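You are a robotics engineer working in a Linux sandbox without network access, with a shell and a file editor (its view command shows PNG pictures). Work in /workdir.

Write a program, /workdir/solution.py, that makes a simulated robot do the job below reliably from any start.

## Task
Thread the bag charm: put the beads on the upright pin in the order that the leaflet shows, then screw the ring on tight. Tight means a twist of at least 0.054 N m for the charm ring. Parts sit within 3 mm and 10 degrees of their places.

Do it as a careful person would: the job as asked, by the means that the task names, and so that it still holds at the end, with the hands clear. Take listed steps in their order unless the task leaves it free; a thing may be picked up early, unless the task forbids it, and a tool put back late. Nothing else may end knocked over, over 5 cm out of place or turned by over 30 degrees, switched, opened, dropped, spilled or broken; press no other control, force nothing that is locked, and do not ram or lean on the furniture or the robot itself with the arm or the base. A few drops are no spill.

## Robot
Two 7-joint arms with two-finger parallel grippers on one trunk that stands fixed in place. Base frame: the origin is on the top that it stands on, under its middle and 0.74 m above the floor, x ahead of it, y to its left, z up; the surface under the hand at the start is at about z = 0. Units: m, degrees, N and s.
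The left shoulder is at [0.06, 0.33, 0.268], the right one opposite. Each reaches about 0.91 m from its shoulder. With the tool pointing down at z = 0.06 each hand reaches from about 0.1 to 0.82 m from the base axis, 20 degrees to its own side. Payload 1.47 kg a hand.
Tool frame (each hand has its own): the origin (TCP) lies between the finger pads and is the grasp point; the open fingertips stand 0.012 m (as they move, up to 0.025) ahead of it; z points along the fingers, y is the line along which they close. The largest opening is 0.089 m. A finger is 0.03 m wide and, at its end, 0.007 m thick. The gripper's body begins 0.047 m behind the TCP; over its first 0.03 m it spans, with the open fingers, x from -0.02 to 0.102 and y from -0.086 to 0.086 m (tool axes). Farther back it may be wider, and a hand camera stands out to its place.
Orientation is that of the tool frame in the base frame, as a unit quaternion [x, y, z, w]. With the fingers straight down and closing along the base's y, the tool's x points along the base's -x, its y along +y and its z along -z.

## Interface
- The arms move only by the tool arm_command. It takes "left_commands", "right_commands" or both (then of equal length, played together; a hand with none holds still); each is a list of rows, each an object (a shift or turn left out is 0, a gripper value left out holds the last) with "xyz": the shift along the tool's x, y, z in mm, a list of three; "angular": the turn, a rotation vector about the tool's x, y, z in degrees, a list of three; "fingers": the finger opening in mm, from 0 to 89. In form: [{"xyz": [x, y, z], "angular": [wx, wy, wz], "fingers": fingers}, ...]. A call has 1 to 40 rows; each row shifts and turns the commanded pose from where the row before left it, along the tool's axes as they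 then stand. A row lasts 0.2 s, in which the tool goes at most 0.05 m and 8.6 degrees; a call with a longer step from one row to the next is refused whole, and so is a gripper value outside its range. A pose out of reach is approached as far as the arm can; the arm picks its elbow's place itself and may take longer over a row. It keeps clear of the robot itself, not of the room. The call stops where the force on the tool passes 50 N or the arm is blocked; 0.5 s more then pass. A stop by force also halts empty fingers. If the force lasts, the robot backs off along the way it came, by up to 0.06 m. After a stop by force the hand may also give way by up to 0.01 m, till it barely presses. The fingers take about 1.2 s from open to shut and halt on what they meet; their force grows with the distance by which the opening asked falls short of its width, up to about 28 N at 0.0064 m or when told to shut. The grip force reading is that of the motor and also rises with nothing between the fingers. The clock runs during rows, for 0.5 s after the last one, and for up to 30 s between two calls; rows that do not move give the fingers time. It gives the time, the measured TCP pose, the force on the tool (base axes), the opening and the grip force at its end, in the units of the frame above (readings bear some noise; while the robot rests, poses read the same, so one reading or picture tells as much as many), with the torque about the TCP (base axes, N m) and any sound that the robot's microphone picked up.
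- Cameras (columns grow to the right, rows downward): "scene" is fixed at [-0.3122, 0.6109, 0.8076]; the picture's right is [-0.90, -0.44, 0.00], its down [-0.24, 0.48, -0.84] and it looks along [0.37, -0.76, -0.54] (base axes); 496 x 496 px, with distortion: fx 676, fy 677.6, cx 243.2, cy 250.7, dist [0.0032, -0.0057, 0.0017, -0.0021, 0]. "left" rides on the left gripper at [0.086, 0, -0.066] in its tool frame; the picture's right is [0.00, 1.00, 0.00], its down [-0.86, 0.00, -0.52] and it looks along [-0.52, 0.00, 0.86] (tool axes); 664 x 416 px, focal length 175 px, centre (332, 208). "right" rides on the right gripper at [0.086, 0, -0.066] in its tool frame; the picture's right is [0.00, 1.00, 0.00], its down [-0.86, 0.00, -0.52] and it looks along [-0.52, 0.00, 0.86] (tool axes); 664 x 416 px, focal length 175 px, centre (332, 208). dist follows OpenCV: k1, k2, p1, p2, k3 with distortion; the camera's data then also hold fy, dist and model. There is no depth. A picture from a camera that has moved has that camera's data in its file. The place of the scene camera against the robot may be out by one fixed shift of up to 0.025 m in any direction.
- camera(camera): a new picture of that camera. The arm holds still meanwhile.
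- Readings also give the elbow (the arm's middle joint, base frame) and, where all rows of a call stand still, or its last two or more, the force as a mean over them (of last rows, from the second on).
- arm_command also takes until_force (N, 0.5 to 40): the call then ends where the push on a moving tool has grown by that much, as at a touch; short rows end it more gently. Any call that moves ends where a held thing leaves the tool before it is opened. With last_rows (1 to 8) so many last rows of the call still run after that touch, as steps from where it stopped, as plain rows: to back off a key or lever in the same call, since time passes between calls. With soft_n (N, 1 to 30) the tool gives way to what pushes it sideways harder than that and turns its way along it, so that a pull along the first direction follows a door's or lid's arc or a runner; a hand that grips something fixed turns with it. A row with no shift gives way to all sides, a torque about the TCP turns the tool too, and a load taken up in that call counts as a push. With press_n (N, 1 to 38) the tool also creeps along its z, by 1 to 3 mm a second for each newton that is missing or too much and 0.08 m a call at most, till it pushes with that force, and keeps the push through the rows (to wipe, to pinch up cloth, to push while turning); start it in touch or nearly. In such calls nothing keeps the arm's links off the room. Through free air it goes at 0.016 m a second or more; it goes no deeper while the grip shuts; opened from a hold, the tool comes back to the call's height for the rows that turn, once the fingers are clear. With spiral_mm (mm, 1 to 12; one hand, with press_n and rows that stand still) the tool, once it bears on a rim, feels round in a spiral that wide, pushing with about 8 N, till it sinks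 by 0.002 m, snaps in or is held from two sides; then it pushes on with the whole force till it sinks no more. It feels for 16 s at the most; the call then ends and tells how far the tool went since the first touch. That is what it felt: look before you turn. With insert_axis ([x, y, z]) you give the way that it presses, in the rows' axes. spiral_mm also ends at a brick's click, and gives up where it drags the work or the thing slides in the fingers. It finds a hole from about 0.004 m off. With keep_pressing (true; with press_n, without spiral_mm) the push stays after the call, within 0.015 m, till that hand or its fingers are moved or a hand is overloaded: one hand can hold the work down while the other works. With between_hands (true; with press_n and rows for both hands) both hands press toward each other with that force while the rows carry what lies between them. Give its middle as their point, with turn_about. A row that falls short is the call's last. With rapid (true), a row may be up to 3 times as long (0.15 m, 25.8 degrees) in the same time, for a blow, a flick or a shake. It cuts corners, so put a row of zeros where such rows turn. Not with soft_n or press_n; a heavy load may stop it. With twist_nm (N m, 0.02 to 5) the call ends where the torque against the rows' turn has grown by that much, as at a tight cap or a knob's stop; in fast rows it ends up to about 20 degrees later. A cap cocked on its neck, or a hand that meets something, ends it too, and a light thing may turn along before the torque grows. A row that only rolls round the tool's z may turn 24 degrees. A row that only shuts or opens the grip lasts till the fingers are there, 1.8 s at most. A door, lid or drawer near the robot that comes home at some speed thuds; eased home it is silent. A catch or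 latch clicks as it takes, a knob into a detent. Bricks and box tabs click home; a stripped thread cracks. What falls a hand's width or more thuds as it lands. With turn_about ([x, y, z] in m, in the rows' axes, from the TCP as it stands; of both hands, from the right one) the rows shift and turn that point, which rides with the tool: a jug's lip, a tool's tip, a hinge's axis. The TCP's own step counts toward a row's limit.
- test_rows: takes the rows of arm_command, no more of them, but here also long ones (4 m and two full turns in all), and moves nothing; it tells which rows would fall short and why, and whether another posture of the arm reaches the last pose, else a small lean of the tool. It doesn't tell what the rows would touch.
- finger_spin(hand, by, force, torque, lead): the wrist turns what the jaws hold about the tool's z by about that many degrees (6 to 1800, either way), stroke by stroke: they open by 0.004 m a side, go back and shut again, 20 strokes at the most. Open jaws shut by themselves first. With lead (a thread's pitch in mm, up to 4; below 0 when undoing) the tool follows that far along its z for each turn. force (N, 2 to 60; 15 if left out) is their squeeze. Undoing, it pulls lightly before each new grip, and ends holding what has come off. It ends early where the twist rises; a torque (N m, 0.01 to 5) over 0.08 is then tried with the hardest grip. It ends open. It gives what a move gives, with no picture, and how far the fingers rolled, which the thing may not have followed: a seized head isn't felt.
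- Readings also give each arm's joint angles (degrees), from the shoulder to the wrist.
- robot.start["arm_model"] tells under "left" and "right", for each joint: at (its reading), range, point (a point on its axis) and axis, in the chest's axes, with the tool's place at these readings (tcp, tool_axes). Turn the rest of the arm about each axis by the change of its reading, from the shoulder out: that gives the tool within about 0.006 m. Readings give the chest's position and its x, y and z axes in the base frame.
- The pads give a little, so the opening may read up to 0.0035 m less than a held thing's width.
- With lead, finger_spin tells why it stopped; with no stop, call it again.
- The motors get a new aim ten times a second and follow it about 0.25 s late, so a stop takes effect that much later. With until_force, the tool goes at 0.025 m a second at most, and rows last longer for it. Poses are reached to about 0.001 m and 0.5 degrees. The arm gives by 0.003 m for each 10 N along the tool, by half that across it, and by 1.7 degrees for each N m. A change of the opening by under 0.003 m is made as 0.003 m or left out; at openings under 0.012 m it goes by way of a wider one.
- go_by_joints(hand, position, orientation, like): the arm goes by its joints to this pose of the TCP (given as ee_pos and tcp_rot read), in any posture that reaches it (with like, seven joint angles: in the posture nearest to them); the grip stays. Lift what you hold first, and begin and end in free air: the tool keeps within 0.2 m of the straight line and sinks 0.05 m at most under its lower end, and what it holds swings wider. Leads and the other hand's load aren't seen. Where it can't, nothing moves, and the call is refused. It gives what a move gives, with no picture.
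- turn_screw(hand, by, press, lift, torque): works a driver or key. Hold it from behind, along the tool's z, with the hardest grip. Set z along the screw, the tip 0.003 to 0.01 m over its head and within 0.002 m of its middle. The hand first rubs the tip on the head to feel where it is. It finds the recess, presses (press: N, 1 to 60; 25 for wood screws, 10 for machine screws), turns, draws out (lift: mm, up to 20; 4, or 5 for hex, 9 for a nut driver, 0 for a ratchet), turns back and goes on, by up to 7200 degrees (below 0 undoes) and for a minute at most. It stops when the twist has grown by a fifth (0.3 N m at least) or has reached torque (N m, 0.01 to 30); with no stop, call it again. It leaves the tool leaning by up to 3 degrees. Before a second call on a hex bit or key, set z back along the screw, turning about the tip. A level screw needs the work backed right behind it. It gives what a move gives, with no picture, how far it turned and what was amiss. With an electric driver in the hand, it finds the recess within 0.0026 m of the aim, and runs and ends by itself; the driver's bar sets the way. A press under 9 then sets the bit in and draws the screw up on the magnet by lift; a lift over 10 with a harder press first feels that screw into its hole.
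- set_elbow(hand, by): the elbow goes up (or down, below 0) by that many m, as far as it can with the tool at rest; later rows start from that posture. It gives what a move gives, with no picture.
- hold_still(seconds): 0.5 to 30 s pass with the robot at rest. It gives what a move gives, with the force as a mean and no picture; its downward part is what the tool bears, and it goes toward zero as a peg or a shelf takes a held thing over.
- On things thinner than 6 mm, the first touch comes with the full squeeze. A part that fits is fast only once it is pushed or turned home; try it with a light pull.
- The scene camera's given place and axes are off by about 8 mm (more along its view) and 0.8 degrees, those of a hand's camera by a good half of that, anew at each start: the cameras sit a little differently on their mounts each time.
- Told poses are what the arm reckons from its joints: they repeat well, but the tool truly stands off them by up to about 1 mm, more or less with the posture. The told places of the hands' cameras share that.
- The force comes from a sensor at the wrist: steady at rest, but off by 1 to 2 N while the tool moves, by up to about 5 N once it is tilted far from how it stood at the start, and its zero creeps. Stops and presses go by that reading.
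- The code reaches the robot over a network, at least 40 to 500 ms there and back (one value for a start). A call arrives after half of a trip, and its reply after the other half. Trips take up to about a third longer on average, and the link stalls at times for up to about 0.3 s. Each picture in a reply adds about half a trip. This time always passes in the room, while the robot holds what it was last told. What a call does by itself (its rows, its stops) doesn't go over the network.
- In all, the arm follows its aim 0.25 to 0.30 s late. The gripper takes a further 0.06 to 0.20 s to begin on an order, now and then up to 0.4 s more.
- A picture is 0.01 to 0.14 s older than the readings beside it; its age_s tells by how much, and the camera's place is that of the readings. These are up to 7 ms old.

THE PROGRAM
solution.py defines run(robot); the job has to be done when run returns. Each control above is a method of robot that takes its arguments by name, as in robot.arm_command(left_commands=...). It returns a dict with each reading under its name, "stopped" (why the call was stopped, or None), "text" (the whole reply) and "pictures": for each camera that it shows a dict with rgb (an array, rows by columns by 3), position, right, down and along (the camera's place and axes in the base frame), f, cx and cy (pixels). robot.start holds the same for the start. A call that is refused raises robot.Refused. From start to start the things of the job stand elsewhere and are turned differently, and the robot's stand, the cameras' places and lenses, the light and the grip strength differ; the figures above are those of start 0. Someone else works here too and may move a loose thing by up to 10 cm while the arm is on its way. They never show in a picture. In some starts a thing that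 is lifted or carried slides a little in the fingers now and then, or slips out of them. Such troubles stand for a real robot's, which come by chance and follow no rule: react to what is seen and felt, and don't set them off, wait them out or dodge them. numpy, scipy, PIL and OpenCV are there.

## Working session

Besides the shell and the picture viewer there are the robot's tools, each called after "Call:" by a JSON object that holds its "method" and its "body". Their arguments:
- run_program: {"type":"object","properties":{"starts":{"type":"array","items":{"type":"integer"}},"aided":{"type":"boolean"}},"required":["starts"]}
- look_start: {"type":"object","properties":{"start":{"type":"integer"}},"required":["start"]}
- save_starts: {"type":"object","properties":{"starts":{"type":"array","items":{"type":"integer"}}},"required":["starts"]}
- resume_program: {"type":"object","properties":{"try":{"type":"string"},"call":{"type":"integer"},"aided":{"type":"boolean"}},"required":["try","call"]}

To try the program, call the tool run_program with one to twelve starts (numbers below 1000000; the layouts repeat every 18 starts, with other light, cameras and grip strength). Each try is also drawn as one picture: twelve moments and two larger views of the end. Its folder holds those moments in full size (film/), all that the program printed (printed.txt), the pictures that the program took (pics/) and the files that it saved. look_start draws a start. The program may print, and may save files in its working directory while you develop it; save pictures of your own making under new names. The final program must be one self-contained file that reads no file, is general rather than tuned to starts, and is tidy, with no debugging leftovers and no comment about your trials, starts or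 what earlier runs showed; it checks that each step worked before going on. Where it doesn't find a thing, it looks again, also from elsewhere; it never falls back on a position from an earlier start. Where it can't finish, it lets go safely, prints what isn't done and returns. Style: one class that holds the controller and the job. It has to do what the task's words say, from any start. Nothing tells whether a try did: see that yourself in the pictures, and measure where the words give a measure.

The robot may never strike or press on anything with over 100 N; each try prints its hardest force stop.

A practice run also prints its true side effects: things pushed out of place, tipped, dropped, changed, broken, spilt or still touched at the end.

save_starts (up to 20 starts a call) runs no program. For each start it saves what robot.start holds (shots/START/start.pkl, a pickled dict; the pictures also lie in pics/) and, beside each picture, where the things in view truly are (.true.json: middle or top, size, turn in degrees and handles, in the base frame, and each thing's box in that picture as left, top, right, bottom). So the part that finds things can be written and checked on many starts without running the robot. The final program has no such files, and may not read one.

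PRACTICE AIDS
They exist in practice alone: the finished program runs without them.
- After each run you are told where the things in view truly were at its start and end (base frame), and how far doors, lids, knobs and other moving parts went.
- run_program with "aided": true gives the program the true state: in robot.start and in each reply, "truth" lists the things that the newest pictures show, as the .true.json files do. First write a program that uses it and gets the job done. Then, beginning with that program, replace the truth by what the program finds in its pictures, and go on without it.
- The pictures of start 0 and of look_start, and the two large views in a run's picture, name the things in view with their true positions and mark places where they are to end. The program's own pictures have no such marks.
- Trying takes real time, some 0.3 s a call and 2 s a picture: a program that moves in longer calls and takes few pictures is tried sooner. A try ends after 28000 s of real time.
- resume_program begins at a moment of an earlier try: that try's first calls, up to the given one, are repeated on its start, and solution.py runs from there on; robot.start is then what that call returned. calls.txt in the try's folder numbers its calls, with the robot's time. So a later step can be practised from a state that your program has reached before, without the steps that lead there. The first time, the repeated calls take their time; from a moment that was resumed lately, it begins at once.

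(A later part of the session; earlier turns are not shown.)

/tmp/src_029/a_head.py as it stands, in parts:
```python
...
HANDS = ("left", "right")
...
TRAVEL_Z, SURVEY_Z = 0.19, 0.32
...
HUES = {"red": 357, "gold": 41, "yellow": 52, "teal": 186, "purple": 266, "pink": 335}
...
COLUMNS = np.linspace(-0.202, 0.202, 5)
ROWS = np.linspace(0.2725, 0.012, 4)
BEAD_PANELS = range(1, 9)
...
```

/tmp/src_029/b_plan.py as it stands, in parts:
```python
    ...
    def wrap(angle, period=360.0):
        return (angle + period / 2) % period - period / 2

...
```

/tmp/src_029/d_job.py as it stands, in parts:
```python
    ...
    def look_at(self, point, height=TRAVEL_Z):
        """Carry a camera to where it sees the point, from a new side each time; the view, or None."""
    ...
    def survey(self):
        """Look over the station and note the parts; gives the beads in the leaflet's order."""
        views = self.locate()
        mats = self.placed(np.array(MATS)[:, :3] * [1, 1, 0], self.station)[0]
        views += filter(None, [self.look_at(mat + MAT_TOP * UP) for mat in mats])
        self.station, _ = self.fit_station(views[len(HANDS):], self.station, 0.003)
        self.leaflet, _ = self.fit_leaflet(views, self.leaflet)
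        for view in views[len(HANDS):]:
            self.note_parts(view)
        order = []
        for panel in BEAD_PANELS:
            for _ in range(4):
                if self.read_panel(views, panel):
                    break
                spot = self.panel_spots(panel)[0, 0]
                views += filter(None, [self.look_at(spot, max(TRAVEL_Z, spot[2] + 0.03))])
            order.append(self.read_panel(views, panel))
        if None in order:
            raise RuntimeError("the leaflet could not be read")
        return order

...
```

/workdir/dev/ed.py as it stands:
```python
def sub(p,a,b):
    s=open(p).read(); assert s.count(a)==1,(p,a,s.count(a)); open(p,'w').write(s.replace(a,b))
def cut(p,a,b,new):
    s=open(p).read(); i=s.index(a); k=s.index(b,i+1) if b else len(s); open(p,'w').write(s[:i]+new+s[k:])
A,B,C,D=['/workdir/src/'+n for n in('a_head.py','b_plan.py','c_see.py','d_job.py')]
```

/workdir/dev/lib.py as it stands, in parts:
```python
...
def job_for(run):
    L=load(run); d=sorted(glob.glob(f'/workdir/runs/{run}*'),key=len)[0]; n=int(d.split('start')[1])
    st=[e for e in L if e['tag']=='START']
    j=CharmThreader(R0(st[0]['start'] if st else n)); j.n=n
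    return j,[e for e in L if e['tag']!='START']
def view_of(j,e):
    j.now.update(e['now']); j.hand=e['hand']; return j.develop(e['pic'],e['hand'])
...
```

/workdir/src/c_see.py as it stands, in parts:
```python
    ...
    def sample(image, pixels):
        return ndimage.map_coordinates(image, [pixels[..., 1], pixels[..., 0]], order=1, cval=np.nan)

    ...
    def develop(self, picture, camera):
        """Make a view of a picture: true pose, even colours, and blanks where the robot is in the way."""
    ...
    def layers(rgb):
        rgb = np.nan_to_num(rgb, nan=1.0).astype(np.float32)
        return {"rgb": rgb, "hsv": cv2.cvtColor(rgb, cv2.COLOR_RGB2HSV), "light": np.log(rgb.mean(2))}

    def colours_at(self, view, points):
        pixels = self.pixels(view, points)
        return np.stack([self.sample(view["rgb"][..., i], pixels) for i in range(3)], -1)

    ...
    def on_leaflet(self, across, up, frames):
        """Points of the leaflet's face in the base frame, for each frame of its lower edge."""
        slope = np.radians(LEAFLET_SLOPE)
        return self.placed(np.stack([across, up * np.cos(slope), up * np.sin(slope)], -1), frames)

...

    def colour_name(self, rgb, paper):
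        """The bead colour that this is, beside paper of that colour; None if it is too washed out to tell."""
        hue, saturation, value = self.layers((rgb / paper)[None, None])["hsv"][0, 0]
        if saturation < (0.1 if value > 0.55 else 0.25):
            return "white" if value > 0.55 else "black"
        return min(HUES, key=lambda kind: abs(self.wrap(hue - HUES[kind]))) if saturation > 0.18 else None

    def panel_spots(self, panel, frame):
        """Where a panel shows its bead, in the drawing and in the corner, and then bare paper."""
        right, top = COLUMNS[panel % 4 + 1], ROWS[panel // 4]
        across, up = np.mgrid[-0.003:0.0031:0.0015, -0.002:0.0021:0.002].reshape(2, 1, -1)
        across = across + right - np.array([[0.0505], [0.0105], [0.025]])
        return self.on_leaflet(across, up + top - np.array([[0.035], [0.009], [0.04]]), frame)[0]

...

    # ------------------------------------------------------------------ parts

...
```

```bash
cd /workdir; export OMP_NUM_THREADS=1 OPENBLAS_NUM_THREADS=1; cat > /tmp/e.py <<'E'
exec(open('dev/ed.py').read())
cut(C,"    def colour_name(self, rgb, paper):","    # ------------------------------------------------------------------ parts",'''    def drawn_bead(self, patch, paper):
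        """The bead that is drawn somewhere in a patch, on paper of that colour; None if it is too washed out to tell."""
        hue, saturation, value = np.moveaxis(self.layers(patch / paper)["hsv"], -1, 0)
        colour = ndimage.grey_erosion(saturation * np.minimum(1, value / 0.4), 5)
        if colour.max() > 0.2:
            return min(HUES, key=lambda kind: abs(self.wrap(hue.flat[colour.argmax()] - HUES[kind])))
        darkest = ndimage.grey_dilation(value, 7).min()
        return None if colour.max() > 0.12 else "black" if darkest < 0.4 else "white"

    def panel_patches(self, panel):
        """Grids in mm round where a panel shows its bead, in the drawing and in the corner, and on bare paper."""
        across, up = np.mgrid[-12:13, -6:13] / 1000
        return np.vstack([self.on_leaflet(across + COLUMNS[panel % 4 + 1] - left, up + ROWS[panel // 4] - down, self.leaflet)
                          for left, down in ((0.0505, 0.035), (0.0105, 0.009), (0.022, 0.045))])

    def read_panel(self, views, panel):
        """The bead in a panel of the leaflet, or None unless sharp views agree on it."""
        (*patches, paper), votes = self.panel_patches(panel), {}
        for view, patch in itertools.product(views, patches):
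            pixels = self.pixels(view, np.array([patch, paper])).reshape(2, -1, 2)
            if np.isfinite(self.sample(view["blank"], pixels)).all():
                name = self.drawn_bead(self.colours_at(view, patch), np.median(self.colours_at(view, paper), (0, 1)))
                sharpness = np.linalg.eigvalsh(np.cov(pixels[0].T))[0] / 11
                votes[name] = votes.get(name, 0.0) + (min(sharpness, 1.5) if name else 0.0)
        best = max(votes, key=votes.get, default=None)
        return best if best and 4 * votes[best] - 3 * sum(votes.values()) > 0.6 else None

''')
sub(D,"""            for _ in range(4):
                if self.read_panel(views, panel):
                    break
                spot = self.panel_spots(panel)[0, 0]
                views += filter(None, [self.look_at(spot, max(TRAVEL_Z, spot[2] + 0.03))])
""","""            spot = self.panel_patches(panel)[0].mean((0, 1))
            for height in (TRAVEL_Z, 0.11, SURVEY_Z) * 3:
                if self.read_panel(views, panel):
                    break
                views += filter(None, [self.look_at(spot, max(height, spot[2] + 0.03))])
""")
E
python /tmp/e.py; cat > dev/leafall.py <<'E'
from lib import *
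import os
TR=['gold','teal','white','pink','purple','white','red','gold']
def one(run):
    try: j,L=job_for(run)
    except Exception as e: return run+' nolog'
    first=[j.develop(j.robot.start['pictures'][c],c) for c in HANDS]
    S=[e for e in L if 'survey' in e['tag']]
    if not S or len(L)<=len(S): return run+' none'
    views=first+[view_of(j,e) for e in S]
    e=L[len(S)]
    j.station=e['station']; j.leaflet=e['leaflet']; res=[]
    for panel in BEAD_PANELS:
        *P,paper=j.panel_patches(panel); good=0; out=[]
        for k,v in enumerate(views):
            for p in P:
                px=j.pixels(v,np.array([p,paper])).reshape(2,-1,2)
                if np.isfinite(j.sample(v['blank'],px)).all():
                    n=j.drawn_bead(j.colours_at(v,p),np.median(j.colours_at(v,paper),(0,1))); s=np.linalg.eigvalsh(np.cov(px[0].T))[0]/11
                    if n==TR[panel-1]: good+=min(s,1.5)
                    elif n or s>0.5: out.append('%d:%s %.2f'%(k,n,s))
        r=j.read_panel(views,panel)
        if out or r!=TR[panel-1] or good<1.2: res.append('p%d %s g%.1f %s'%(panel,'' if r==TR[panel-1] else 'XXX%s'%r,good,out))
    return '%s %d %s'%(run,len(S),res) if res else ''
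n=0
for a in sys.argv[1:]:
    for d in sorted(glob.glob(f'/workdir/runs/{a}_*')):
        r=one(os.path.basename(d)); n+=1
        if r: print(r)
print(n)
E
cd dev;  time python leafall.py 021 022 023 024 025 026 029
```

```text
021_start1 nolog
021_start14 nolog
022_start1 nolog
022_start14 nolog
023_start11 nolog
023_start13 nolog
026_start17 3 ["p1  g3.7 ['1:black 0.51']"]
026_start18 3 ["p1  g6.4 ['1:None 0.66']"]
029_start26 3 ["p1  g6.4 ['1:black 0.60']"]
029_start28 3 ['p8  g1.1 []']
029_start33 4 ["p2  g5.0 ['1:black 0.94']"]
38
real	0m18.017s
user	0m16.849s
sys	0m1.085s
```

```bash
cd /workdir; cat runs/029_start32/printed.txt | cut -c1-1200; n=$(grep -n "^SLIP" runs/029_start32/trace.txt | head -1 | cut -d: -f1); sed -n "$((n-6)),$((n+130))p" runs/029_start32/trace.txt | grep -v "plans" | cut -c1-190
```

```text
3 looks True 11 parts
[SLIP gold pick w0.0] [search gold 2] gold r 1 ; [move white l45 t0/0] [no teal m0 t0/0] teal r 1 ; white r 1 ; pink r 1 ; purple r 1 ; white r 1 ; [SLIP red pick w0.0] [search red 3] [no red m1 t90/90] [no red m1 t90/90 x2] [no red TRIED m1 t90/90] [search red 4] [no red TRIED m0 t90/90 x1] [no red m1 t90/90 x2] [no red m0 t90/90] [no red m0 t90/90] [search red 4] [no red m0 t90/90] [no red m0 t90/90] [no red m0 t90/90] [no red m0 t90/90] [search red 4] [no red m0 t90/90] [no red m0 t90/90] [no red m0 t90/90] [no red m0 t90/90] [search red 4] [no red m0 t90/90] [no red m0 t90/90] [no red m0 t90/90] [no red m0 t90/90] [search red 4] [no red m0 t90/90] [no red m0 t90/90] [no red m0 t90/90] [no red m0 t90/90] [search red 4] [no red m0 t90/90] [no red m0 t90/90] [no red m0 t90/90] [no red m0 t90/90] [search red 4] [no red m0 t90/90] [no red m0 t90/90] [no red m0 t90/90] [no red m0 t90/90] [search red 4] [no red m0 t90/90] [no red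 m0 t90/90] [no red m0 t90/90] [no red m0 t90/90] [search red 4] [no red m0 t90/90] [no red m0 t90/90] [no red m0 t90/90] [no red m0 t90/90] on(self.needed[0])
    ~~~~~~~~~~~^^^^^^^^^^^^^^^^
  File "solution.py", line 1507, in put_on
    raise RuntimeError(f"the {kind} part could not be put on the pin")
RuntimeError: the red part could not be put on the pin

  arm l n14 {'until_force': 3} t49 [0.2024, -0.1494, 0.0347] F [-0.4, 0.4, 0.0] Tz 0.03 w 0.0255 [  55   20   12  134  107   27 -146] ["stopped in row 2 (left hand): the force on the tool ch
  arm l n4  t50 [0.2021, -0.1492, 0.036] F [-0.3, 0.4, -0.3] Tz 0.03 w 0.0255 [  56   20   12  134  106   26 -144] 
  arm l n1 0 t52 [0.2022, -0.1492, 0.036] F [-0.3, 0.4, -0.3] Tz 0.04 w 0.0133 [  56   20   12  134  106   26 -144] 
  arm l n7  t54 [0.202, -0.1492, 0.0655] F [-0.4, 0.7, -0.6] Tz 0.06 w 0.0133 [  55   15   13  135  100   26 -137] 
  arm l n6  t56 [0.2119, -0.1227, 0.0939] F [-0.3, 0.5, -0.5] Tz 0.03 w 0.0133 [  53    7   12  141   93   29 -130] 
  arm l n7  t58 [0.2121, -0.1226, 0.2169] F [-0.4, 0.3, -0.4] Tz 0.04 w 0.0 [  51  -11   12  142   68   36 -100] ['heard: thud', 'stopped in row 7 (left hand): the held thing left the tool; 
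SLIP
  arm l n1 26.0 t59 [0.2122, -0.1228, 0.2169] F [-0.3, 0.5, -0.6] Tz 0.05 w 0.0259 [  51  -11   12  141   68   36 -100] 
MEET False
  arm l n1 26.0 t60 [0.2122, -0.1228, 0.2169] F [-0.3, 0.5, -0.4] Tz 0.04 w 0.0259 [  51  -11   12  141   68   36 -100] 
  arm l n7  t62 [0.2123, -0.1225, 0.2463] F [-0.3, 0.5, -0.6] Tz 0.02 w 0.0259 [ 50 -14  12 140  63  39 -94] 
  arm l n5  t64 [0.2219, -0.0964, 0.2749] F [-0.5, 0.3, -0.5] Tz 0.04 w 0.0259 [ 47 -20   9 141  58  46 -91] 
== gold
  go_ l n0  t66 [0.2432, 0.0113, 0.2188] F [-0.3, 0.6, -0.4] Tz 0.05 w 0.0259 [  42  -30   -1  156   57   51 -105] 
GO left {'cost': 0.979} 1.7s
  arm l n9 {'until_force': 5} t70 [0.2427, 0.0123, 0.1377] F [-0.4, 0.4, -0.5] Tz 0.06 w 0.0259 [  46  -18   -2  160   71   42 -123] 
 LOOK 4 look_at gold
  arm l n5  t72 [0.2424, 0.0122, 0.2179] F [-0.4, 0.5, -0.6] Tz 0.04 w 0.0259 [  42  -30   -1  157   57   51 -105] 
  parts pur red gol whi bla yel? rin? tea? gol? whi? pin?
   T gold flat bead [0.263, -0.158, 0.004] 93.0 0
   T gold flat bead [0.126, -0.446, 0.01] -108.0 0
  go_ r n0  t75 [0.3271, -0.5244, 0.2819] F [-0.2, -0.2, 0.5] Tz -0.02 w 0.0255 [  8 -24 -22 131 -33  88  46] 
  go_ r n0  t77 [0.2877, -0.4414, 0.2368] F [-0.1, -0.1, 0.4] Tz 0.0 w 0.0255 [ -5 -26 -13 138 -10  88 -16] 
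  go_ r n0  t79 [0.2738, -0.3577, 0.2179] F [0.2, -0.3, 0.3] Tz 0.01 w 0.0255 [-17 -28  -6 145  12  90 -77] 
  go_ r n0  t81 [0.2876, -0.2916, 0.2177] F [0.3, -0.3, -0.2] Tz 0.04 w 0.0255 [ -26  -31   -1  153   34   90 -138] 
GO right {'cost': 1.512} 6.1s
  arm r n8 {'until_force': 5} t85 [0.288, -0.2918, 0.1384] F [0.5, -0.1, -0.1] Tz 0.06 w 0.0255 [ -25  -21    0  159   36   75 -146] 
 LOOK 5 look_at gold
  arm r n4  t87 [0.2879, -0.2923, 0.2183] F [0.3, -0.3, -0.4] Tz 0.02 w 0.0255 [ -26  -31   -1  152   34   90 -137] 
  parts red pur gol whi bla yel? rin? tea? gol? whi? pin?
   T gold flat bead [0.263, -0.158, 0.004] 93.0 0
   T gold flat bead [0.126, -0.446, 0.01] -108.0 0
 CHOSE [ 0.1258 -0.4449  0.006 ] 0 0 {'gold': 1.4}
  go_ r n0  t91 [0.2589, -0.312, 0.2025] F [0.3, -0.1, 0.2] Tz 0.04 w 0.0255 [-30 -31   5 152  25  92 -80] 
  go_ r n0  t93 [0.2313, -0.3382, 0.1942] F [0.3, -0.1, 0.5] Tz 0.03 w 0.0255 [-30 -31   7 152  15  93 -22] 
  go_ r n0  t94 [0.2072, -0.3693, 0.1934] F [0.1, -0.1, 0.5] Tz 0.0 w 0.0255 [-33 -31  12 151   6  95  35] 
  go_ r n0  t96 [0.1883, -0.4029, 0.2012] F [-0.1, -0.1, 0.6] Tz 0.0 w 0.0255 [-36 -31  17 150  -3  96  92] 
  go_ r n0  t98 [0.1745, -0.4363, 0.2171] F [0.0, 0.1, 0.9] Tz 0.0 w 0.0255 [-38 -31  22 150 -12  98 149] 
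GO right {'opening': 0.026, 'cost': 0.036, 'heading': 190.0, 'lean': 45.0, 'aside': 0.0, 'ready': 1.0} 7.3s
  arm r n1 26.0 t99 [0.1746, -0.4362, 0.2172] F [-0.1, 0.1, 0.9] Tz 0.01 w 0.0255 [-38 -31  22 150 -12  98 149] 
  arm r n7 {'until_force': 6} t105 [0.1739, -0.4361, 0.0771] F [0.1, -0.1, 0.8] Tz -0.01 w 0.0255 [-41 -10  26 160 -16  71 164] 
 LOOK 6 pick gold
  parts yel/90:0 tea gol whi red? pur? gol? whi? bla? rin? pin?
   T gold flat bead [0.263, -0.158, 0.004] 93.0 0
   T gold flat bead [0.126, -0.446, 0.01] -108.0 0
  arm r n1 26.0 t107 [0.174, -0.4361, 0.0772] F [0.0, -0.2, 1.0] Tz -0.02 w 0.0255 [-41 -10  26 160 -16  71 164] 
  arm r n3 {'until_force': 6} t109 [0.1541, -0.4401, 0.0563] F [0.2, 0.1, 1.0] Tz 0.01 w 0.0255 [-43  -8  24 164 -19  66 165] 
  arm r n11 {'until_force': 4} t112 [0.1331, -0.444, 0.0352] F [0.1, -0.1, 1.0] Tz -0.02 w 0.0255 [-45  -5  23 167 -24  60 167] 
  arm r n14 {'until_force': 3} t113 [0.1333, -0.4441, 0.0345] F [0.2, -0.1, 1.5] Tz -0.02 w 0.0255 [-45  -5  23 167 -24  60 168] ["stopped in row 3 (right hand): the force on the tool change
  arm r n4  t115 [0.1331, -0.4442, 0.0358] F [0.0, 0.0, 0.9] Tz -0.01 w 0.0255 [-44  -6  23 167 -24  60 167] 
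  arm r n1 0 t116 [0.1331, -0.4442, 0.0359] F [0.1, 0.0, 0.9] Tz -0.01 w 0.0141 [-44  -6  23 167 -23  60 167] 
  arm r n7  t118 [0.1331, -0.4438, 0.0651] F [0.1, -0.2, 0.8] Tz -0.04 w 0.0141 [-42 -15  22 168 -18  66 161] 
  arm r n5  t120 [0.1611, -0.4397, 0.0936] F [0.0, 0.0, 0.8] Tz -0.01 w 0.0141 [-40 -16  23 162 -15  74 159] 
  arm r n7  t122 [0.1605, -0.4387, 0.2181] F [0.1, -0.1, 0.5] Tz -0.02 w 0.0141 [-38 -34  20 152 -12  99 148] 
  go_ l n0  t124 [0.3843, 0.0665, 0.3562] F [-0.7, 0.4, -0.4] Tz 0.06 w 0.0259 [  34  -17  -15  123   42   78 -101] 
  go_ r n0  t125 [0.2365, -0.2548, 0.2178] F [0.0, 0.1, 0.3] Tz -0.02 w 0.0141 [  4 -22  35 141  -7  98 154] 
GO right {'heading': 599.901, 'cost': 0.0} 3.8s
  arm r n4  t127 [0.2357, -0.256, 0.138] F [-0.2, -0.1, 0.5] Tz -0.01 w 0.0141 [  2 -12  38 148  -9  84 161] 
 LOOK 7 sight gold
  arm r n4  t128 [0.1758, -0.2205, 0.1382] F [0.0, -0.3, 0.6] Tz -0.04 w 0.0141 [  9 -17  43 150   2  87 165] 
 LOOK 8 sight gold
SIGHT [-1.8521 -2.7891  0.    ] [ 0.2788 -0.0009  0.2776] [ 0.1724 -0.2267  0.1093]
   T gold flat bead [0.263, -0.158, 0.004] 93.0 0
   T gold flat bead [0.173, -0.227, 0.113] -58.0 0
   T charm pin [0.176, -0.29, 0.073] -90.0 0
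  arm r n3  t130 [0.1761, -0.2197, 0.188] F [-0.2, 0.1, 0.6] Tz -0.01 w 0.0141 [ 10 -24  40 146   2  97 161] 
  arm r n4  t131 [0.1788, -0.2837, 0.1838] F [-0.3, 0.0, 0.5] Tz -0.01 w 0.0141 [ 10 -34  33 155  -2  95 152] 
  arm r n8  t133 [0.1791, -0.2836, 0.1737] F [0.0, -0.1, 0.7] Tz -0.03 w 0.0141 [  9 -32  33 156  -2  93 153] 
  arm r n15 {'until_force': 3} t137 [0.1792, -0.2836, 0.1588] F [0.0, -0.2, 0.6] Tz -0.05 w 0.0137 [  9 -30  35 157  -2  90 154] 
  arm r n19 {'until_force': 2.5} t141 [0.1744, -0.2908, 0.1587] F [-0.2, -0.3, 0.7] Tz -0.04 w 0.0137 [  9 -32  34 158  -2  91 153] ["stopped in row 16 (right hand): the force on the tool ch
  arm r n31 {'until_force': 2.5} t145 [0.1805, -0.2819, 0.1583] F [-0.1, -1.1, 0.5] Tz -0.02 w 0.0137 [  9 -30  35 157  -2  90 154] ["stopped in row 19 (right hand): the force on the tool ch
  arm r n6  t147 [0.177, -0.2857, 0.159] F [-0.2, 0.0, 0.5] Tz -0.02 w 0.0137 [  9 -31  34 158  -2  91 154] 
  arm r n24 {'until_force': 3} t153 [0.1764, -0.2863, 0.0697] F [0.6, -0.3, 0.3] Tz -0.03 w 0.0137 [  4 -13  40 163  -6  70 164] ["stopped in row 24 (right hand): the force on the tool chang
  arm r n11 {'until_force': 3} t156 [0.1765, -0.2863, 0.0626] F [-0.1, -0.1, 1.1] Tz -0.01 w 0.0137 [  3 -11  41 163  -7  69 166] ["stopped in row 11 (right hand): the force on the tool chan
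  arm r n1 26.0 t157 [0.1765, -0.2863, 0.0625] F [-0.3, -0.2, 0.8] Tz -0.02 w 0.0255 [  3 -11  41 163  -7  69 166] 
  arm r n3 {'until_force': 4} t158 [0.1793, -0.2815, 0.0626] F [-0.3, -0.4, 0.6] Tz -0.03 w 0.0255 [  3 -10  41 162  -7  69 167] 
  arm r n1 8.0 t160 [0.1797, -0.282, 0.0632] F [-0.2, -0.3, 0.8] Tz -0.02 w 0.0133 [  3 -10  41 162  -7  69 167] 
MEET True
  arm r n1 26.0 t161 [0.1797, -0.282, 0.0631] F [-0.2, -0.3, 0.6] Tz -0.02 w 0.0255 [  3 -10  41 162  -7  69 167] 
  arm r n3  t162 [0.1793, -0.282, 0.0732] F [-0.2, -0.3, 0.5] Tz -0.04 w 0.0255 [  4 -13  41 162  -6  71 165] 
  arm r n8  t164 [0.1806, -0.2824, 0.218] F [0.0, -0.2, 0.5] Tz -0.04 w 0.0255 [  9 -37  32 151  -3 102 149] 
== teal
 CHOSE [ 0.1154 -0.3962  0.006 ] 0 0 {'teal': 19.3}
GO right None 0.0s
  go_ r n0  t171 [0.1933, -0.3114, 0.2313] F [0.2, -0.3, 0.5] Tz -0.05 w 0.0255 [  6 -38  16 150  -4 102  89] 
  go_ r n0  t173 [0.1964, -0.3467, 0.2391] F [0.1, -0.1, 0.7] Tz -0.02 w 0.0255 [  5 -38  -1 148  -6 104  30] 
  go_ r n0  t175 [0.1878, -0.3838, 0.2394] F [0.2, -0.3, 0.6] Tz -0.02 w 0.0255 [  4 -40 -18 148  -8 105 -30] 
  go_ r n0  t177 [0.1692, -0.4163, 0.2319] F [0.3, -0.2, 0.4] Tz 0.0 w 0.0255 [  2 -41 -35 146 -10 106 -90] 
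  go_ r n0  t179 [0.1412, -0.4412, 0.217] F [0.7, -0.2, 0.2] Tz 0.07 w 0.0255 [   2  -42  -52  145  -11  107 -149] 
GO right {'opening': 0.081, 'cost': 10.28, 'heading': 120.0, 'lean': 45.0, 'aside': 0.0, 'ready': 1.0} 8.7s
  go_ r n0  t181 [0.1608, -0.439, 0.2177] F [0.1, -0.5, 0.0] Tz 0.02 w 0.0255 [ -11  -44  -51  148   -3  100 -136] 
GO right {'opening': 0.021, 'cost': 1.967, 'heading': 95.0, 'lean': 45.0, 'aside': 0.0, 'ready': 1.0} 1.3s
  arm r n1 21.0 t182 [0.1608, -0.439, 0.2177] F [0.5, -0.5, -0.2] Tz 0.05 w 0.0207 [ -11  -44  -51  148   -3  100 -136] 
  arm r n8 {'until_force': 6} t188 [0.1608, -0.4388, 0.0776] F [0.5, -0.3, -0.2] Tz 0.06 w 0.0207 [   4  -24  -75  158   -7   72 -151] 
 LOOK 9 pick teal
  parts yel/90:0 whi rin tea red? pur? gol? whi? bla? pin?
   T teal round bead [0.115, -0.395, 0.013] -99.0 0
  arm r n1 21.0 t190 [0.1608, -0.4388, 0.0777] F [0.6, -0.2, -0.1] Tz 0.07 w 0.0207 [   4  -24  -75  158   -7   72 -151] 
  arm r n3 {'until_force': 6} t192 [0.1591, -0.4195, 0.055] F [0.6, -0.4, 0.0] Tz 0.05 w 0.0207 [   7  -22  -78  162   -6   66 -152] 
  arm r n10 {'until_force': 4} t195 [0.1589, -0.3984, 0.0363] F [0.4, -0.4, -0.2] Tz 0.06 w 0.0207 [  12  -20  -82  166   -4   60 -154] 
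  arm r n14 {'until_force': 3} t196 [0.1591, -0.398, 0.0345] F [0.6, -0.2, 0.5] Tz 0.05 w 0.0207 [  13  -19  -83  166   -3   60 -155] ["stopped in row 4 (right hand): the force on the tool c
  arm r n5  t198 [0.1572, -0.3989, 0.0353] F [0.6, -0.2, -0.3] Tz 0.06 w 0.0207 [  11  -19  -82  166   -4   60 -154] 
  arm r n4  t199 [0.1583, -0.3981, 0.0353] F [0.6, -0.3, -0.3] Tz 0.06 w 0.0207 [  12  -19  -82  166   -4   60 -154] 
  arm r n4  t201 [0.158, -0.3983, 0.0352] F [0.5, -0.5, -0.5] Tz 0.06 w 0.0207 [  12  -19  -82  166   -4   60 -154] 
  arm r n1 0 t202 [0.158, -0.3983, 0.0352] F [0.6, -0.4, -0.3] Tz 0.07 w 0.0148 [  12  -19  -82  166   -4   60 -154] 
  arm r n7  t204 [0.1573, -0.3989, 0.0651] F [0.6, -0.3, -0.4] Tz 0.06 w 0.0148 [  -2  -28  -70  166   -9   68 -147] 
  arm r n6  t206 [0.1602, -0.4269, 0.0939] F [0.6, -0.5, -0.4] Tz 0.06 w 0.0148 [  -3  -30  -68  160   -8   76 -147] 
  arm r n7  t208 [0.1602, -0.427, 0.2178] F [0.6, -0.4, -0.5] Tz 0.07 w 0.0148 [ -12  -46  -49  150   -3  100 -134] 
  go_ r n0  t210 [0.2371, -0.4567, 0.2192] F [0.4, -0.3, 0.2] Tz 0.03 w 0.0148 [  23  -26  -64  133   -2  100 -149] 
GO right {'opening': 0.026, 'cost': 0.24} 3.5s
  arm r n10 {'until_force': 6} t218 [0.2261, -0.4372, 0.0582] F [0.4, -0.6, 0.0] Tz 0.01 w 0.0148 [  58  -23 -106  147   -8   71 -154] 
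  arm r n10 {'until_force': 4} t220 [0.2147, -0.4205, 0.0364] F [0.4, -0.5, 0.1] Tz 0.02 w 0.0148 [  59  -24 -108  151  -10   66 -152] 
  arm r n14 {'until_force': 3} t222 [0.2147, -0.4204, 0.0353] F [0.6, -0.3, 0.7] Tz 0.02 w 0.0148 [  60  -24 -108  151  -11   66 -152] ["stopped in row 4 (right hand): the force on the tool 
  arm r n1 26.0 t223 [0.2147, -0.4204, 0.0353] F [0.6, -0.6, 0.1] Tz 0.03 w 0.0259 [  60  -24 -108  151  -11   66 -152] 
  arm r n7  t225 [0.2151, -0.4207, 0.0654] F [0.5, -0.6, -0.2] Tz 0.01 w 0.0259 [  47  -20  -94  151   -6   71 -155] 
  arm r n5  t226 [0.2293, -0.4446, 0.0942] F [0.3, -0.4, 0.1] Tz 0.0 w 0.0259 [  45  -20  -92  145   -5   78 -155] 
  arm r n7  t228 [0.2295, -0.4453, 0.2178] F [0.6, -0.6, -0.3] Tz 0.02 w 0.0259 [  23  -32  -62  136   -4  100 -144] 
== teal
 CHOSE [ 0.1151 -0.3963  0.006 ] 0 0 {'teal': 39.2}
  go_ r n0  t231 [0.1415, -0.4421, 0.2169] F [0.8, -0.5, 0.0] Tz 0.04 w 0.0259 [   4  -45  -54  145  -12  107 -146] 
GO right {'opening': 0.076, 'cost': 3.451, 'heading': 120.0, 'lean': 45.0, 'aside': 0.0, 'ready': 1.0} 1.7s
  arm r n1 76.00000000000001 t232 [0.1413, -0.4422, 0.2167] F [0.7, -0.6, 0.0] Tz 0.03 w 0.0759 [   4  -44  -54  145  -13  107 -146] 
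```

```bash
cd /workdir; n=$(grep -n "^SLIP" runs/029_start32/trace.txt | tail -1 | cut -d: -f1); sed -n "$((n-5)),$((n+300))p" runs/029_start32/trace.txt | grep -E "^GO .*opening|T red|n1 0 |SLIP|CHOSE" | uniq | cut -c1-150 | head -50;  sed -n "$((n-5)),$((n))p" runs/029_start32/trace.txt | cut -c1-250
```

```text
  arm l n1 0 t575 [0.2046, -0.1922, 0.0359] F [-0.1, 0.5, 0.2] Tz 0.04 w 0.0152 [  51   27   17  124   87   28 -135] 
SLIP
   T red round bead [0.096, -0.269, 0.007] -101.0 90
 CHOSE [ 0.0959 -0.2685  0.    ] 0 0 {'red': 1.9}
GO left {'opening': 0.088, 'cost': 18.048, 'heading': 250.0, 'lean': 66.0, 'aside': 0.0, 'ready': 0.0} 8.7s
   T red round bead [0.096, -0.269, 0.007] -101.0 90
 CHOSE [ 0.0949 -0.269   0.    ] 90 0 {'red': 16.2}
   T red round bead [0.096, -0.269, 0.007] -101.0 90
 CHOSE [ 0.0945 -0.2684  0.    ] 90.0 174.63053230770015 {'red': 35.0}
GO right {'opening': 0.088, 'cost': 38.787, 'heading': 254.631, 'lean': 53.0, 'aside': 0.0, 'ready': 0.0} 14.0s
   T red round bead [0.096, -0.269, 0.007] -101.0 90
 CHOSE [ 0.0954 -0.2681  0.    ] 90.0 174.63053230770015 {'red': 56.3}
   T red round bead [0.096, -0.269, 0.007] -101.0 90
GO right {'opening': 0.088, 'cost': 43.552, 'heading': 255.707, 'lean': 53.0, 'aside': 0.0, 'ready': 0.0} 10.7s
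   T red round bead [0.096, -0.269, 0.007] -101.0 90
 CHOSE [ 0.0958 -0.2681  0.    ] 90.0 165.70671486665063 {'red': 81.5}
   T red round bead [0.096, -0.269, 0.007] -101.0 90
 CHOSE [ 0.0944 -0.2682  0.    ] 90.0 171.21392007614534 {'red': 92.8}
   T red round bead [0.096, -0.269, 0.007] -101.0 90
 CHOSE [ 0.0944 -0.2682  0.    ] 90.0 171.21392007614534 {'red': 96.0}
   T red round bead [0.096, -0.269, 0.007] -101.0 90
  arm l n5  t572 [0.2046, -0.1908, 0.0356] F [-0.4, 0.6, -0.1] Tz 0.08 w 0.0259 [  51   27   16  124   87   29 -135] 
  arm l n4  t574 [0.2045, -0.1922, 0.0358] F [-0.2, 0.7, -0.1] Tz 0.06 w 0.0259 [  51   27   17  124   87   28 -135] 
  arm l n1 0 t575 [0.2046, -0.1922, 0.0359] F [-0.1, 0.5, 0.2] Tz 0.04 w 0.0152 [  51   27   17  124   87   28 -135] 
  arm l n7  t577 [0.2044, -0.1922, 0.0659] F [-0.3, 0.7, 0.0] Tz 0.07 w 0.0152 [  51   22   17  126   83   29 -130] 
  arm l n5  t578 [0.2134, -0.1759, 0.0843] F [0.0, 0.6, 0.1] Tz 0.03 w 0.0 [  49   18   16  129   80   32 -127] ['stopped in row 4 (left hand): the held thing left the tool; the commanded pose is now the measured one']
SLIP
```

```bash
cd /workdir; n=$(grep -n "cost': 38.787" runs/029_start32/trace.txt | tail -1 | cut -d: -f1); sed -n "$((n)),$((n+14))p" runs/029_start32/trace.txt | cut -c1-330; echo ...; n=$(grep -n "cost': 43.552" runs/029_start32/trace.txt | tail -1 | cut -d: -f1); sed -n "$((n)),$((n+12))p" runs/029_start32/trace.txt | cut -c1-330; cat dev/zone.py
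```

```text
GO right {'opening': 0.088, 'cost': 38.787, 'heading': 254.631, 'lean': 53.0, 'aside': 0.0, 'ready': 0.0} 14.0s
  arm r n1 88.0 t729 [0.1101, -0.2084, 0.2032] F [0.3, -0.6, 0.2] Tz -0.1 w 0.0877 [ 140  -38  -63  144  -15  110 -153] 
  arm r n8 {'until_force': 6} t736 [0.1112, -0.2083, 0.0629] F [0.2, -0.6, 0.1] Tz -0.1 w 0.0877 [ 167  -36 -100  150  -28   86 -153] 
 LOOK 33 pick red
  parts red/90:174 rin gol? bla? bla? yel?
   T red round bead [0.096, -0.269, 0.007] -101.0 90
  arm r n1 88.0 t737 [0.1113, -0.2083, 0.0629] F [0.2, -0.7, 0.3] Tz -0.1 w 0.0877 [ 167  -36 -100  150  -28   86 -153] 
  arm r n3 {'until_force': 6} t739 [0.1058, -0.2306, 0.0451] F [0.2, -0.6, 0.2] Tz -0.09 w 0.0877 [ 164  -40 -102  154  -33   84 -150] 
  arm r n11 {'until_force': 4} t742 [0.1001, -0.2479, 0.0308] F [-0.6, -0.9, 1.9] Tz -0.12 w 0.0877 [ 165  -40 -105  157  -36   81 -149] ["stopped in row 10 (right hand): the force on the tool changed by as much as was asked; the commanded pose now lies on the row's line, as far along as the tool got"]
  arm r n2  t743 [0.1007, -0.2465, 0.0362] F [-0.4, 0.0, -0.2] Tz -0.07 w 0.0877 [ 163  -40 -103  157  -35   82 -149] 
  arm r n4  t744 [0.1056, -0.2312, 0.0389] F [0.1, -0.8, 0.2] Tz -0.09 w 0.0877 [ 166  -40 -104  154  -34   83 -149] 
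  arm r n5  t746 [0.1139, -0.2002, 0.063] F [0.3, -0.8, 0.1] Tz -0.11 w 0.0877 [ 168  -41 -101  148  -30   88 -150] 
  arm r n8  t748 [0.1143, -0.2004, 0.2167] F [0.2, -0.8, -0.1] Tz -0.11 w 0.0877 [ 144  -43  -65  141  -16  113 -149] 
== red
 plans left [(3.04, [18, 1, 54, 136, 59, -3, -58], 3)]
...
GO right {'opening': 0.088, 'cost': 43.552, 'heading': 255.707, 'lean': 53.0, 'aside': 0.0, 'ready': 0.0} 10.7s
  arm r n1 88.0 t821 [0.1106, -0.2085, 0.2028] F [0.3, -0.6, -0.2] Tz -0.11 w 0.0881 [ 137  -35  -60  144  -14  109 -157] 
  arm r n7 {'until_force': 6} t828 [0.1119, -0.209, 0.063] F [0.3, -0.6, 0.0] Tz -0.1 w 0.0881 [ 169  -31 -101  151  -25   84 -157] 
 LOOK 39 pick red
  parts red/90:165 rin yel? gol? bla? bla?
   T red round bead [0.096, -0.269, 0.007] -101.0 90
  arm r n1 88.0 t829 [0.1118, -0.209, 0.0631] F [0.3, -0.6, -0.3] Tz -0.11 w 0.0881 [ 169  -31 -101  151  -25   84 -157] 
  arm r n3 {'until_force': 6} t831 [0.1049, -0.2306, 0.0442] F [0.5, -0.6, -0.1] Tz -0.12 w 0.0881 [ 166  -39 -102  154  -33   83 -150] 
  arm r n10 {'until_force': 4} t834 [0.1, -0.248, 0.0308] F [-0.7, -0.7, 0.2] Tz -0.14 w 0.0877 [ 164  -42 -104  157  -38   82 -147] ["stopped in row 10 (right hand): the force on the tool changed by as much as was asked; the commanded pose now lies on the row's line, as far along as the tool got"]
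  arm r n2  t835 [0.1003, -0.2471, 0.0358] F [-0.3, -0.4, -0.8] Tz -0.11 w 0.0881 [ 163  -42 -103  157  -37   83 -147] 
  arm r n4  t836 [0.1043, -0.2322, 0.039] F [0.4, -0.7, -0.3] Tz -0.13 w 0.0881 [ 166  -43 -104  154  -36   84 -147] 
  arm r n6  t838 [0.1124, -0.2006, 0.0629] F [0.5, -0.7, -0.4] Tz -0.14 w 0.0881 [ 168  -43 -100  148  -32   90 -148] 
  arm r n8  t840 [0.1122, -0.2011, 0.2174] F [0.3, -0.6, -0.7] Tz -0.11 w 0.0881 [ 146  -45  -66  141  -16  114 -146] 
import sys; sys.path.insert(0,'/workdir/dev')
from lib import *
from multiprocessing import Pool
j=CharmThreader(R0(9)); j.station=station0(9); j.leaflet=np.array([0.30,-0.26,-88.]); j.needed=['teal']; j.stack_top=0.07
def free(p): return min([j.box_distance(p,b,1.0) for b in MATS+(BLOCK,)]+[np.hypot(p[0]-0.06,p[1]+0.33)-0.06])>0.0075
def hand_ok(route,part):
    balls=j.hand_balls(OPENING)
    return all((j.room_distance(pl+balls[:,:3]@t.T,balls[:,3],part)>balls[:,3]).all() for pl,t in route['poses'])
def one(p):
    if not free(p): return ' '
    part=j.new_part(dict(kind='teal',at=p,tilt=0,yaw=0,range=0.2,sure=True)); j.parts=[part]
    for ch,leans,step,asides,leeway,limit in (('.',[LEAN],10,[0],0,DETOUR),('2',LEANS,15,[0],0,17),('3',LEANS,15,[0],0.008,20),('a',LEANS,15,[-0.01,0.01,-0.02,0.02],0.008,22)):
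        part['leeway']=leeway
        for lean in leans:
            for turn in range(0,360,step):
                for a in asides:
                    r=j.pick_route(part,turn,lean,a)
                    if r and r['cost']<limit and hand_ok(r,part): return ch
    return '#'
if __name__=='__main__':
    xs=np.arange(0.225,0.06,-0.008); ys=np.arange(-0.218,-0.366,-0.008)
    R=Pool(2).map(one,[np.array([x,y,0]) for x in xs for y in ys],4)
    for i,x in enumerate(xs): print('%.3f'%x,' '.join(R[i*len(ys):(i+1)*len(ys)]))
```

```bash
cd /workdir; awk 'length>120 {print FILENAME":"FNR": "$0}' src/*.py; cat src/[a-z]_*.py > /tmp/all.py; python - <<'E'
import re,ast
s=open('/tmp/all.py').read(); t=ast.parse(s)
names=[n.name for n in ast.walk(t) if isinstance(n,ast.FunctionDef)]+[x.id for n in t.body if isinstance(n,ast.Assign) for tg in n.targets for x in ast.walk(tg) if isinstance(x,ast.Name)]
print([n for n in names if len(re.findall(r'\b'+n+r'\b',s))<2])
E
python -m pyflakes /tmp/all.py 2>&1 | head
```

```text
src/b_plan.py:108:         return np.array([(*self.pin[:2], radius, 0.0, top) for radius, top in ((0.008, self.stack_top), (0.003, PIN_TOP))])
src/b_plan.py:121:         return np.array([(x, y, 0.0085, -1, z + width), (*loop[:2], 0.012, -1, z + (width if part["tilt"] else height))])
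src/b_plan.py:166:                                   *(self.leaflet_distance(centres, (x, y, self.station[2]), 1.0) for x, y, _ in others)])
src/b_plan.py:228:                     found.append({"hand": hand, "route": routes[number[i]], "cost": cost[i], "way": way, "path": path[i]})
src/c_see.py:94:             centres, radii = self.body(hand, np.array([self.now[hand + "_joint angles"]]), self.now[hand + "_grip_width"])
src/c_see.py:199:         """The bead that is drawn somewhere in a patch, on paper of that colour; None if it is too washed out to tell."""
src/c_see.py:210:         return np.vstack([self.on_leaflet(across + COLUMNS[panel % 4 + 1] - left, up + ROWS[panel // 4] - down, self.leaflet)
src/c_see.py:236:         clear = np.minimum(self.post_distance(line, posts)[0].min(-1), self.box_distance(line, BLOCK, BLOCK_TOP)) > -0.002
src/c_see.py:244:         spans = {"ring": [(0, 180), (104, 360)], "gold": [(0, 1), (90, 180)]}.get(kind, [(0, 90 if kind in SQUARE else 1)])
src/c_see.py:252:             return [np.vstack([np.sqrt(width ** 2 / 4 - z ** 2) * rim + z * UP for z in np.linspace(-height, height, 7) / 2])]
src/c_see.py:324:         """Add to a part its range, longer in a slanting view, a bead's tilt by its hole, and whether the tilt is sure."""
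src/c_see.py:357:                     yield row, column, self.cut_out(shown[row - 40:row + 41, column - 40:column + 41], inside, outside), kinds
src/c_see.py:362:         slope = sum(unit * ndimage.gaussian_filter(light, 1, order=order) for unit, order in ((1, (0, 1)), (1j, (1, 0))))
src/c_see.py:403:                 found.append({"kind": "white", "tilt": 0, "yaw": 0, "at": foot, "likeness": 0.87 + clearness / 15, "lead": 0.01})
src/d_job.py:333:         posts = np.vstack([np.column_stack([pegs[:, :2], np.zeros((len(pegs), 3))]), self.robot_posts() + [0, 0, 0.035, 0, 0]]
src/d_job.py:474:         return self.move(*[(self.pin + spin @ (place - self.pin), spin @ tool) for spin in spins.as_matrix()], **options)
src/d_job.py:477:         """Start the ring on its thread and pinch its loop, which turns that to the hand's heading; True if it stands."""
['__init__']
python3.13: No module named pyflakes
```

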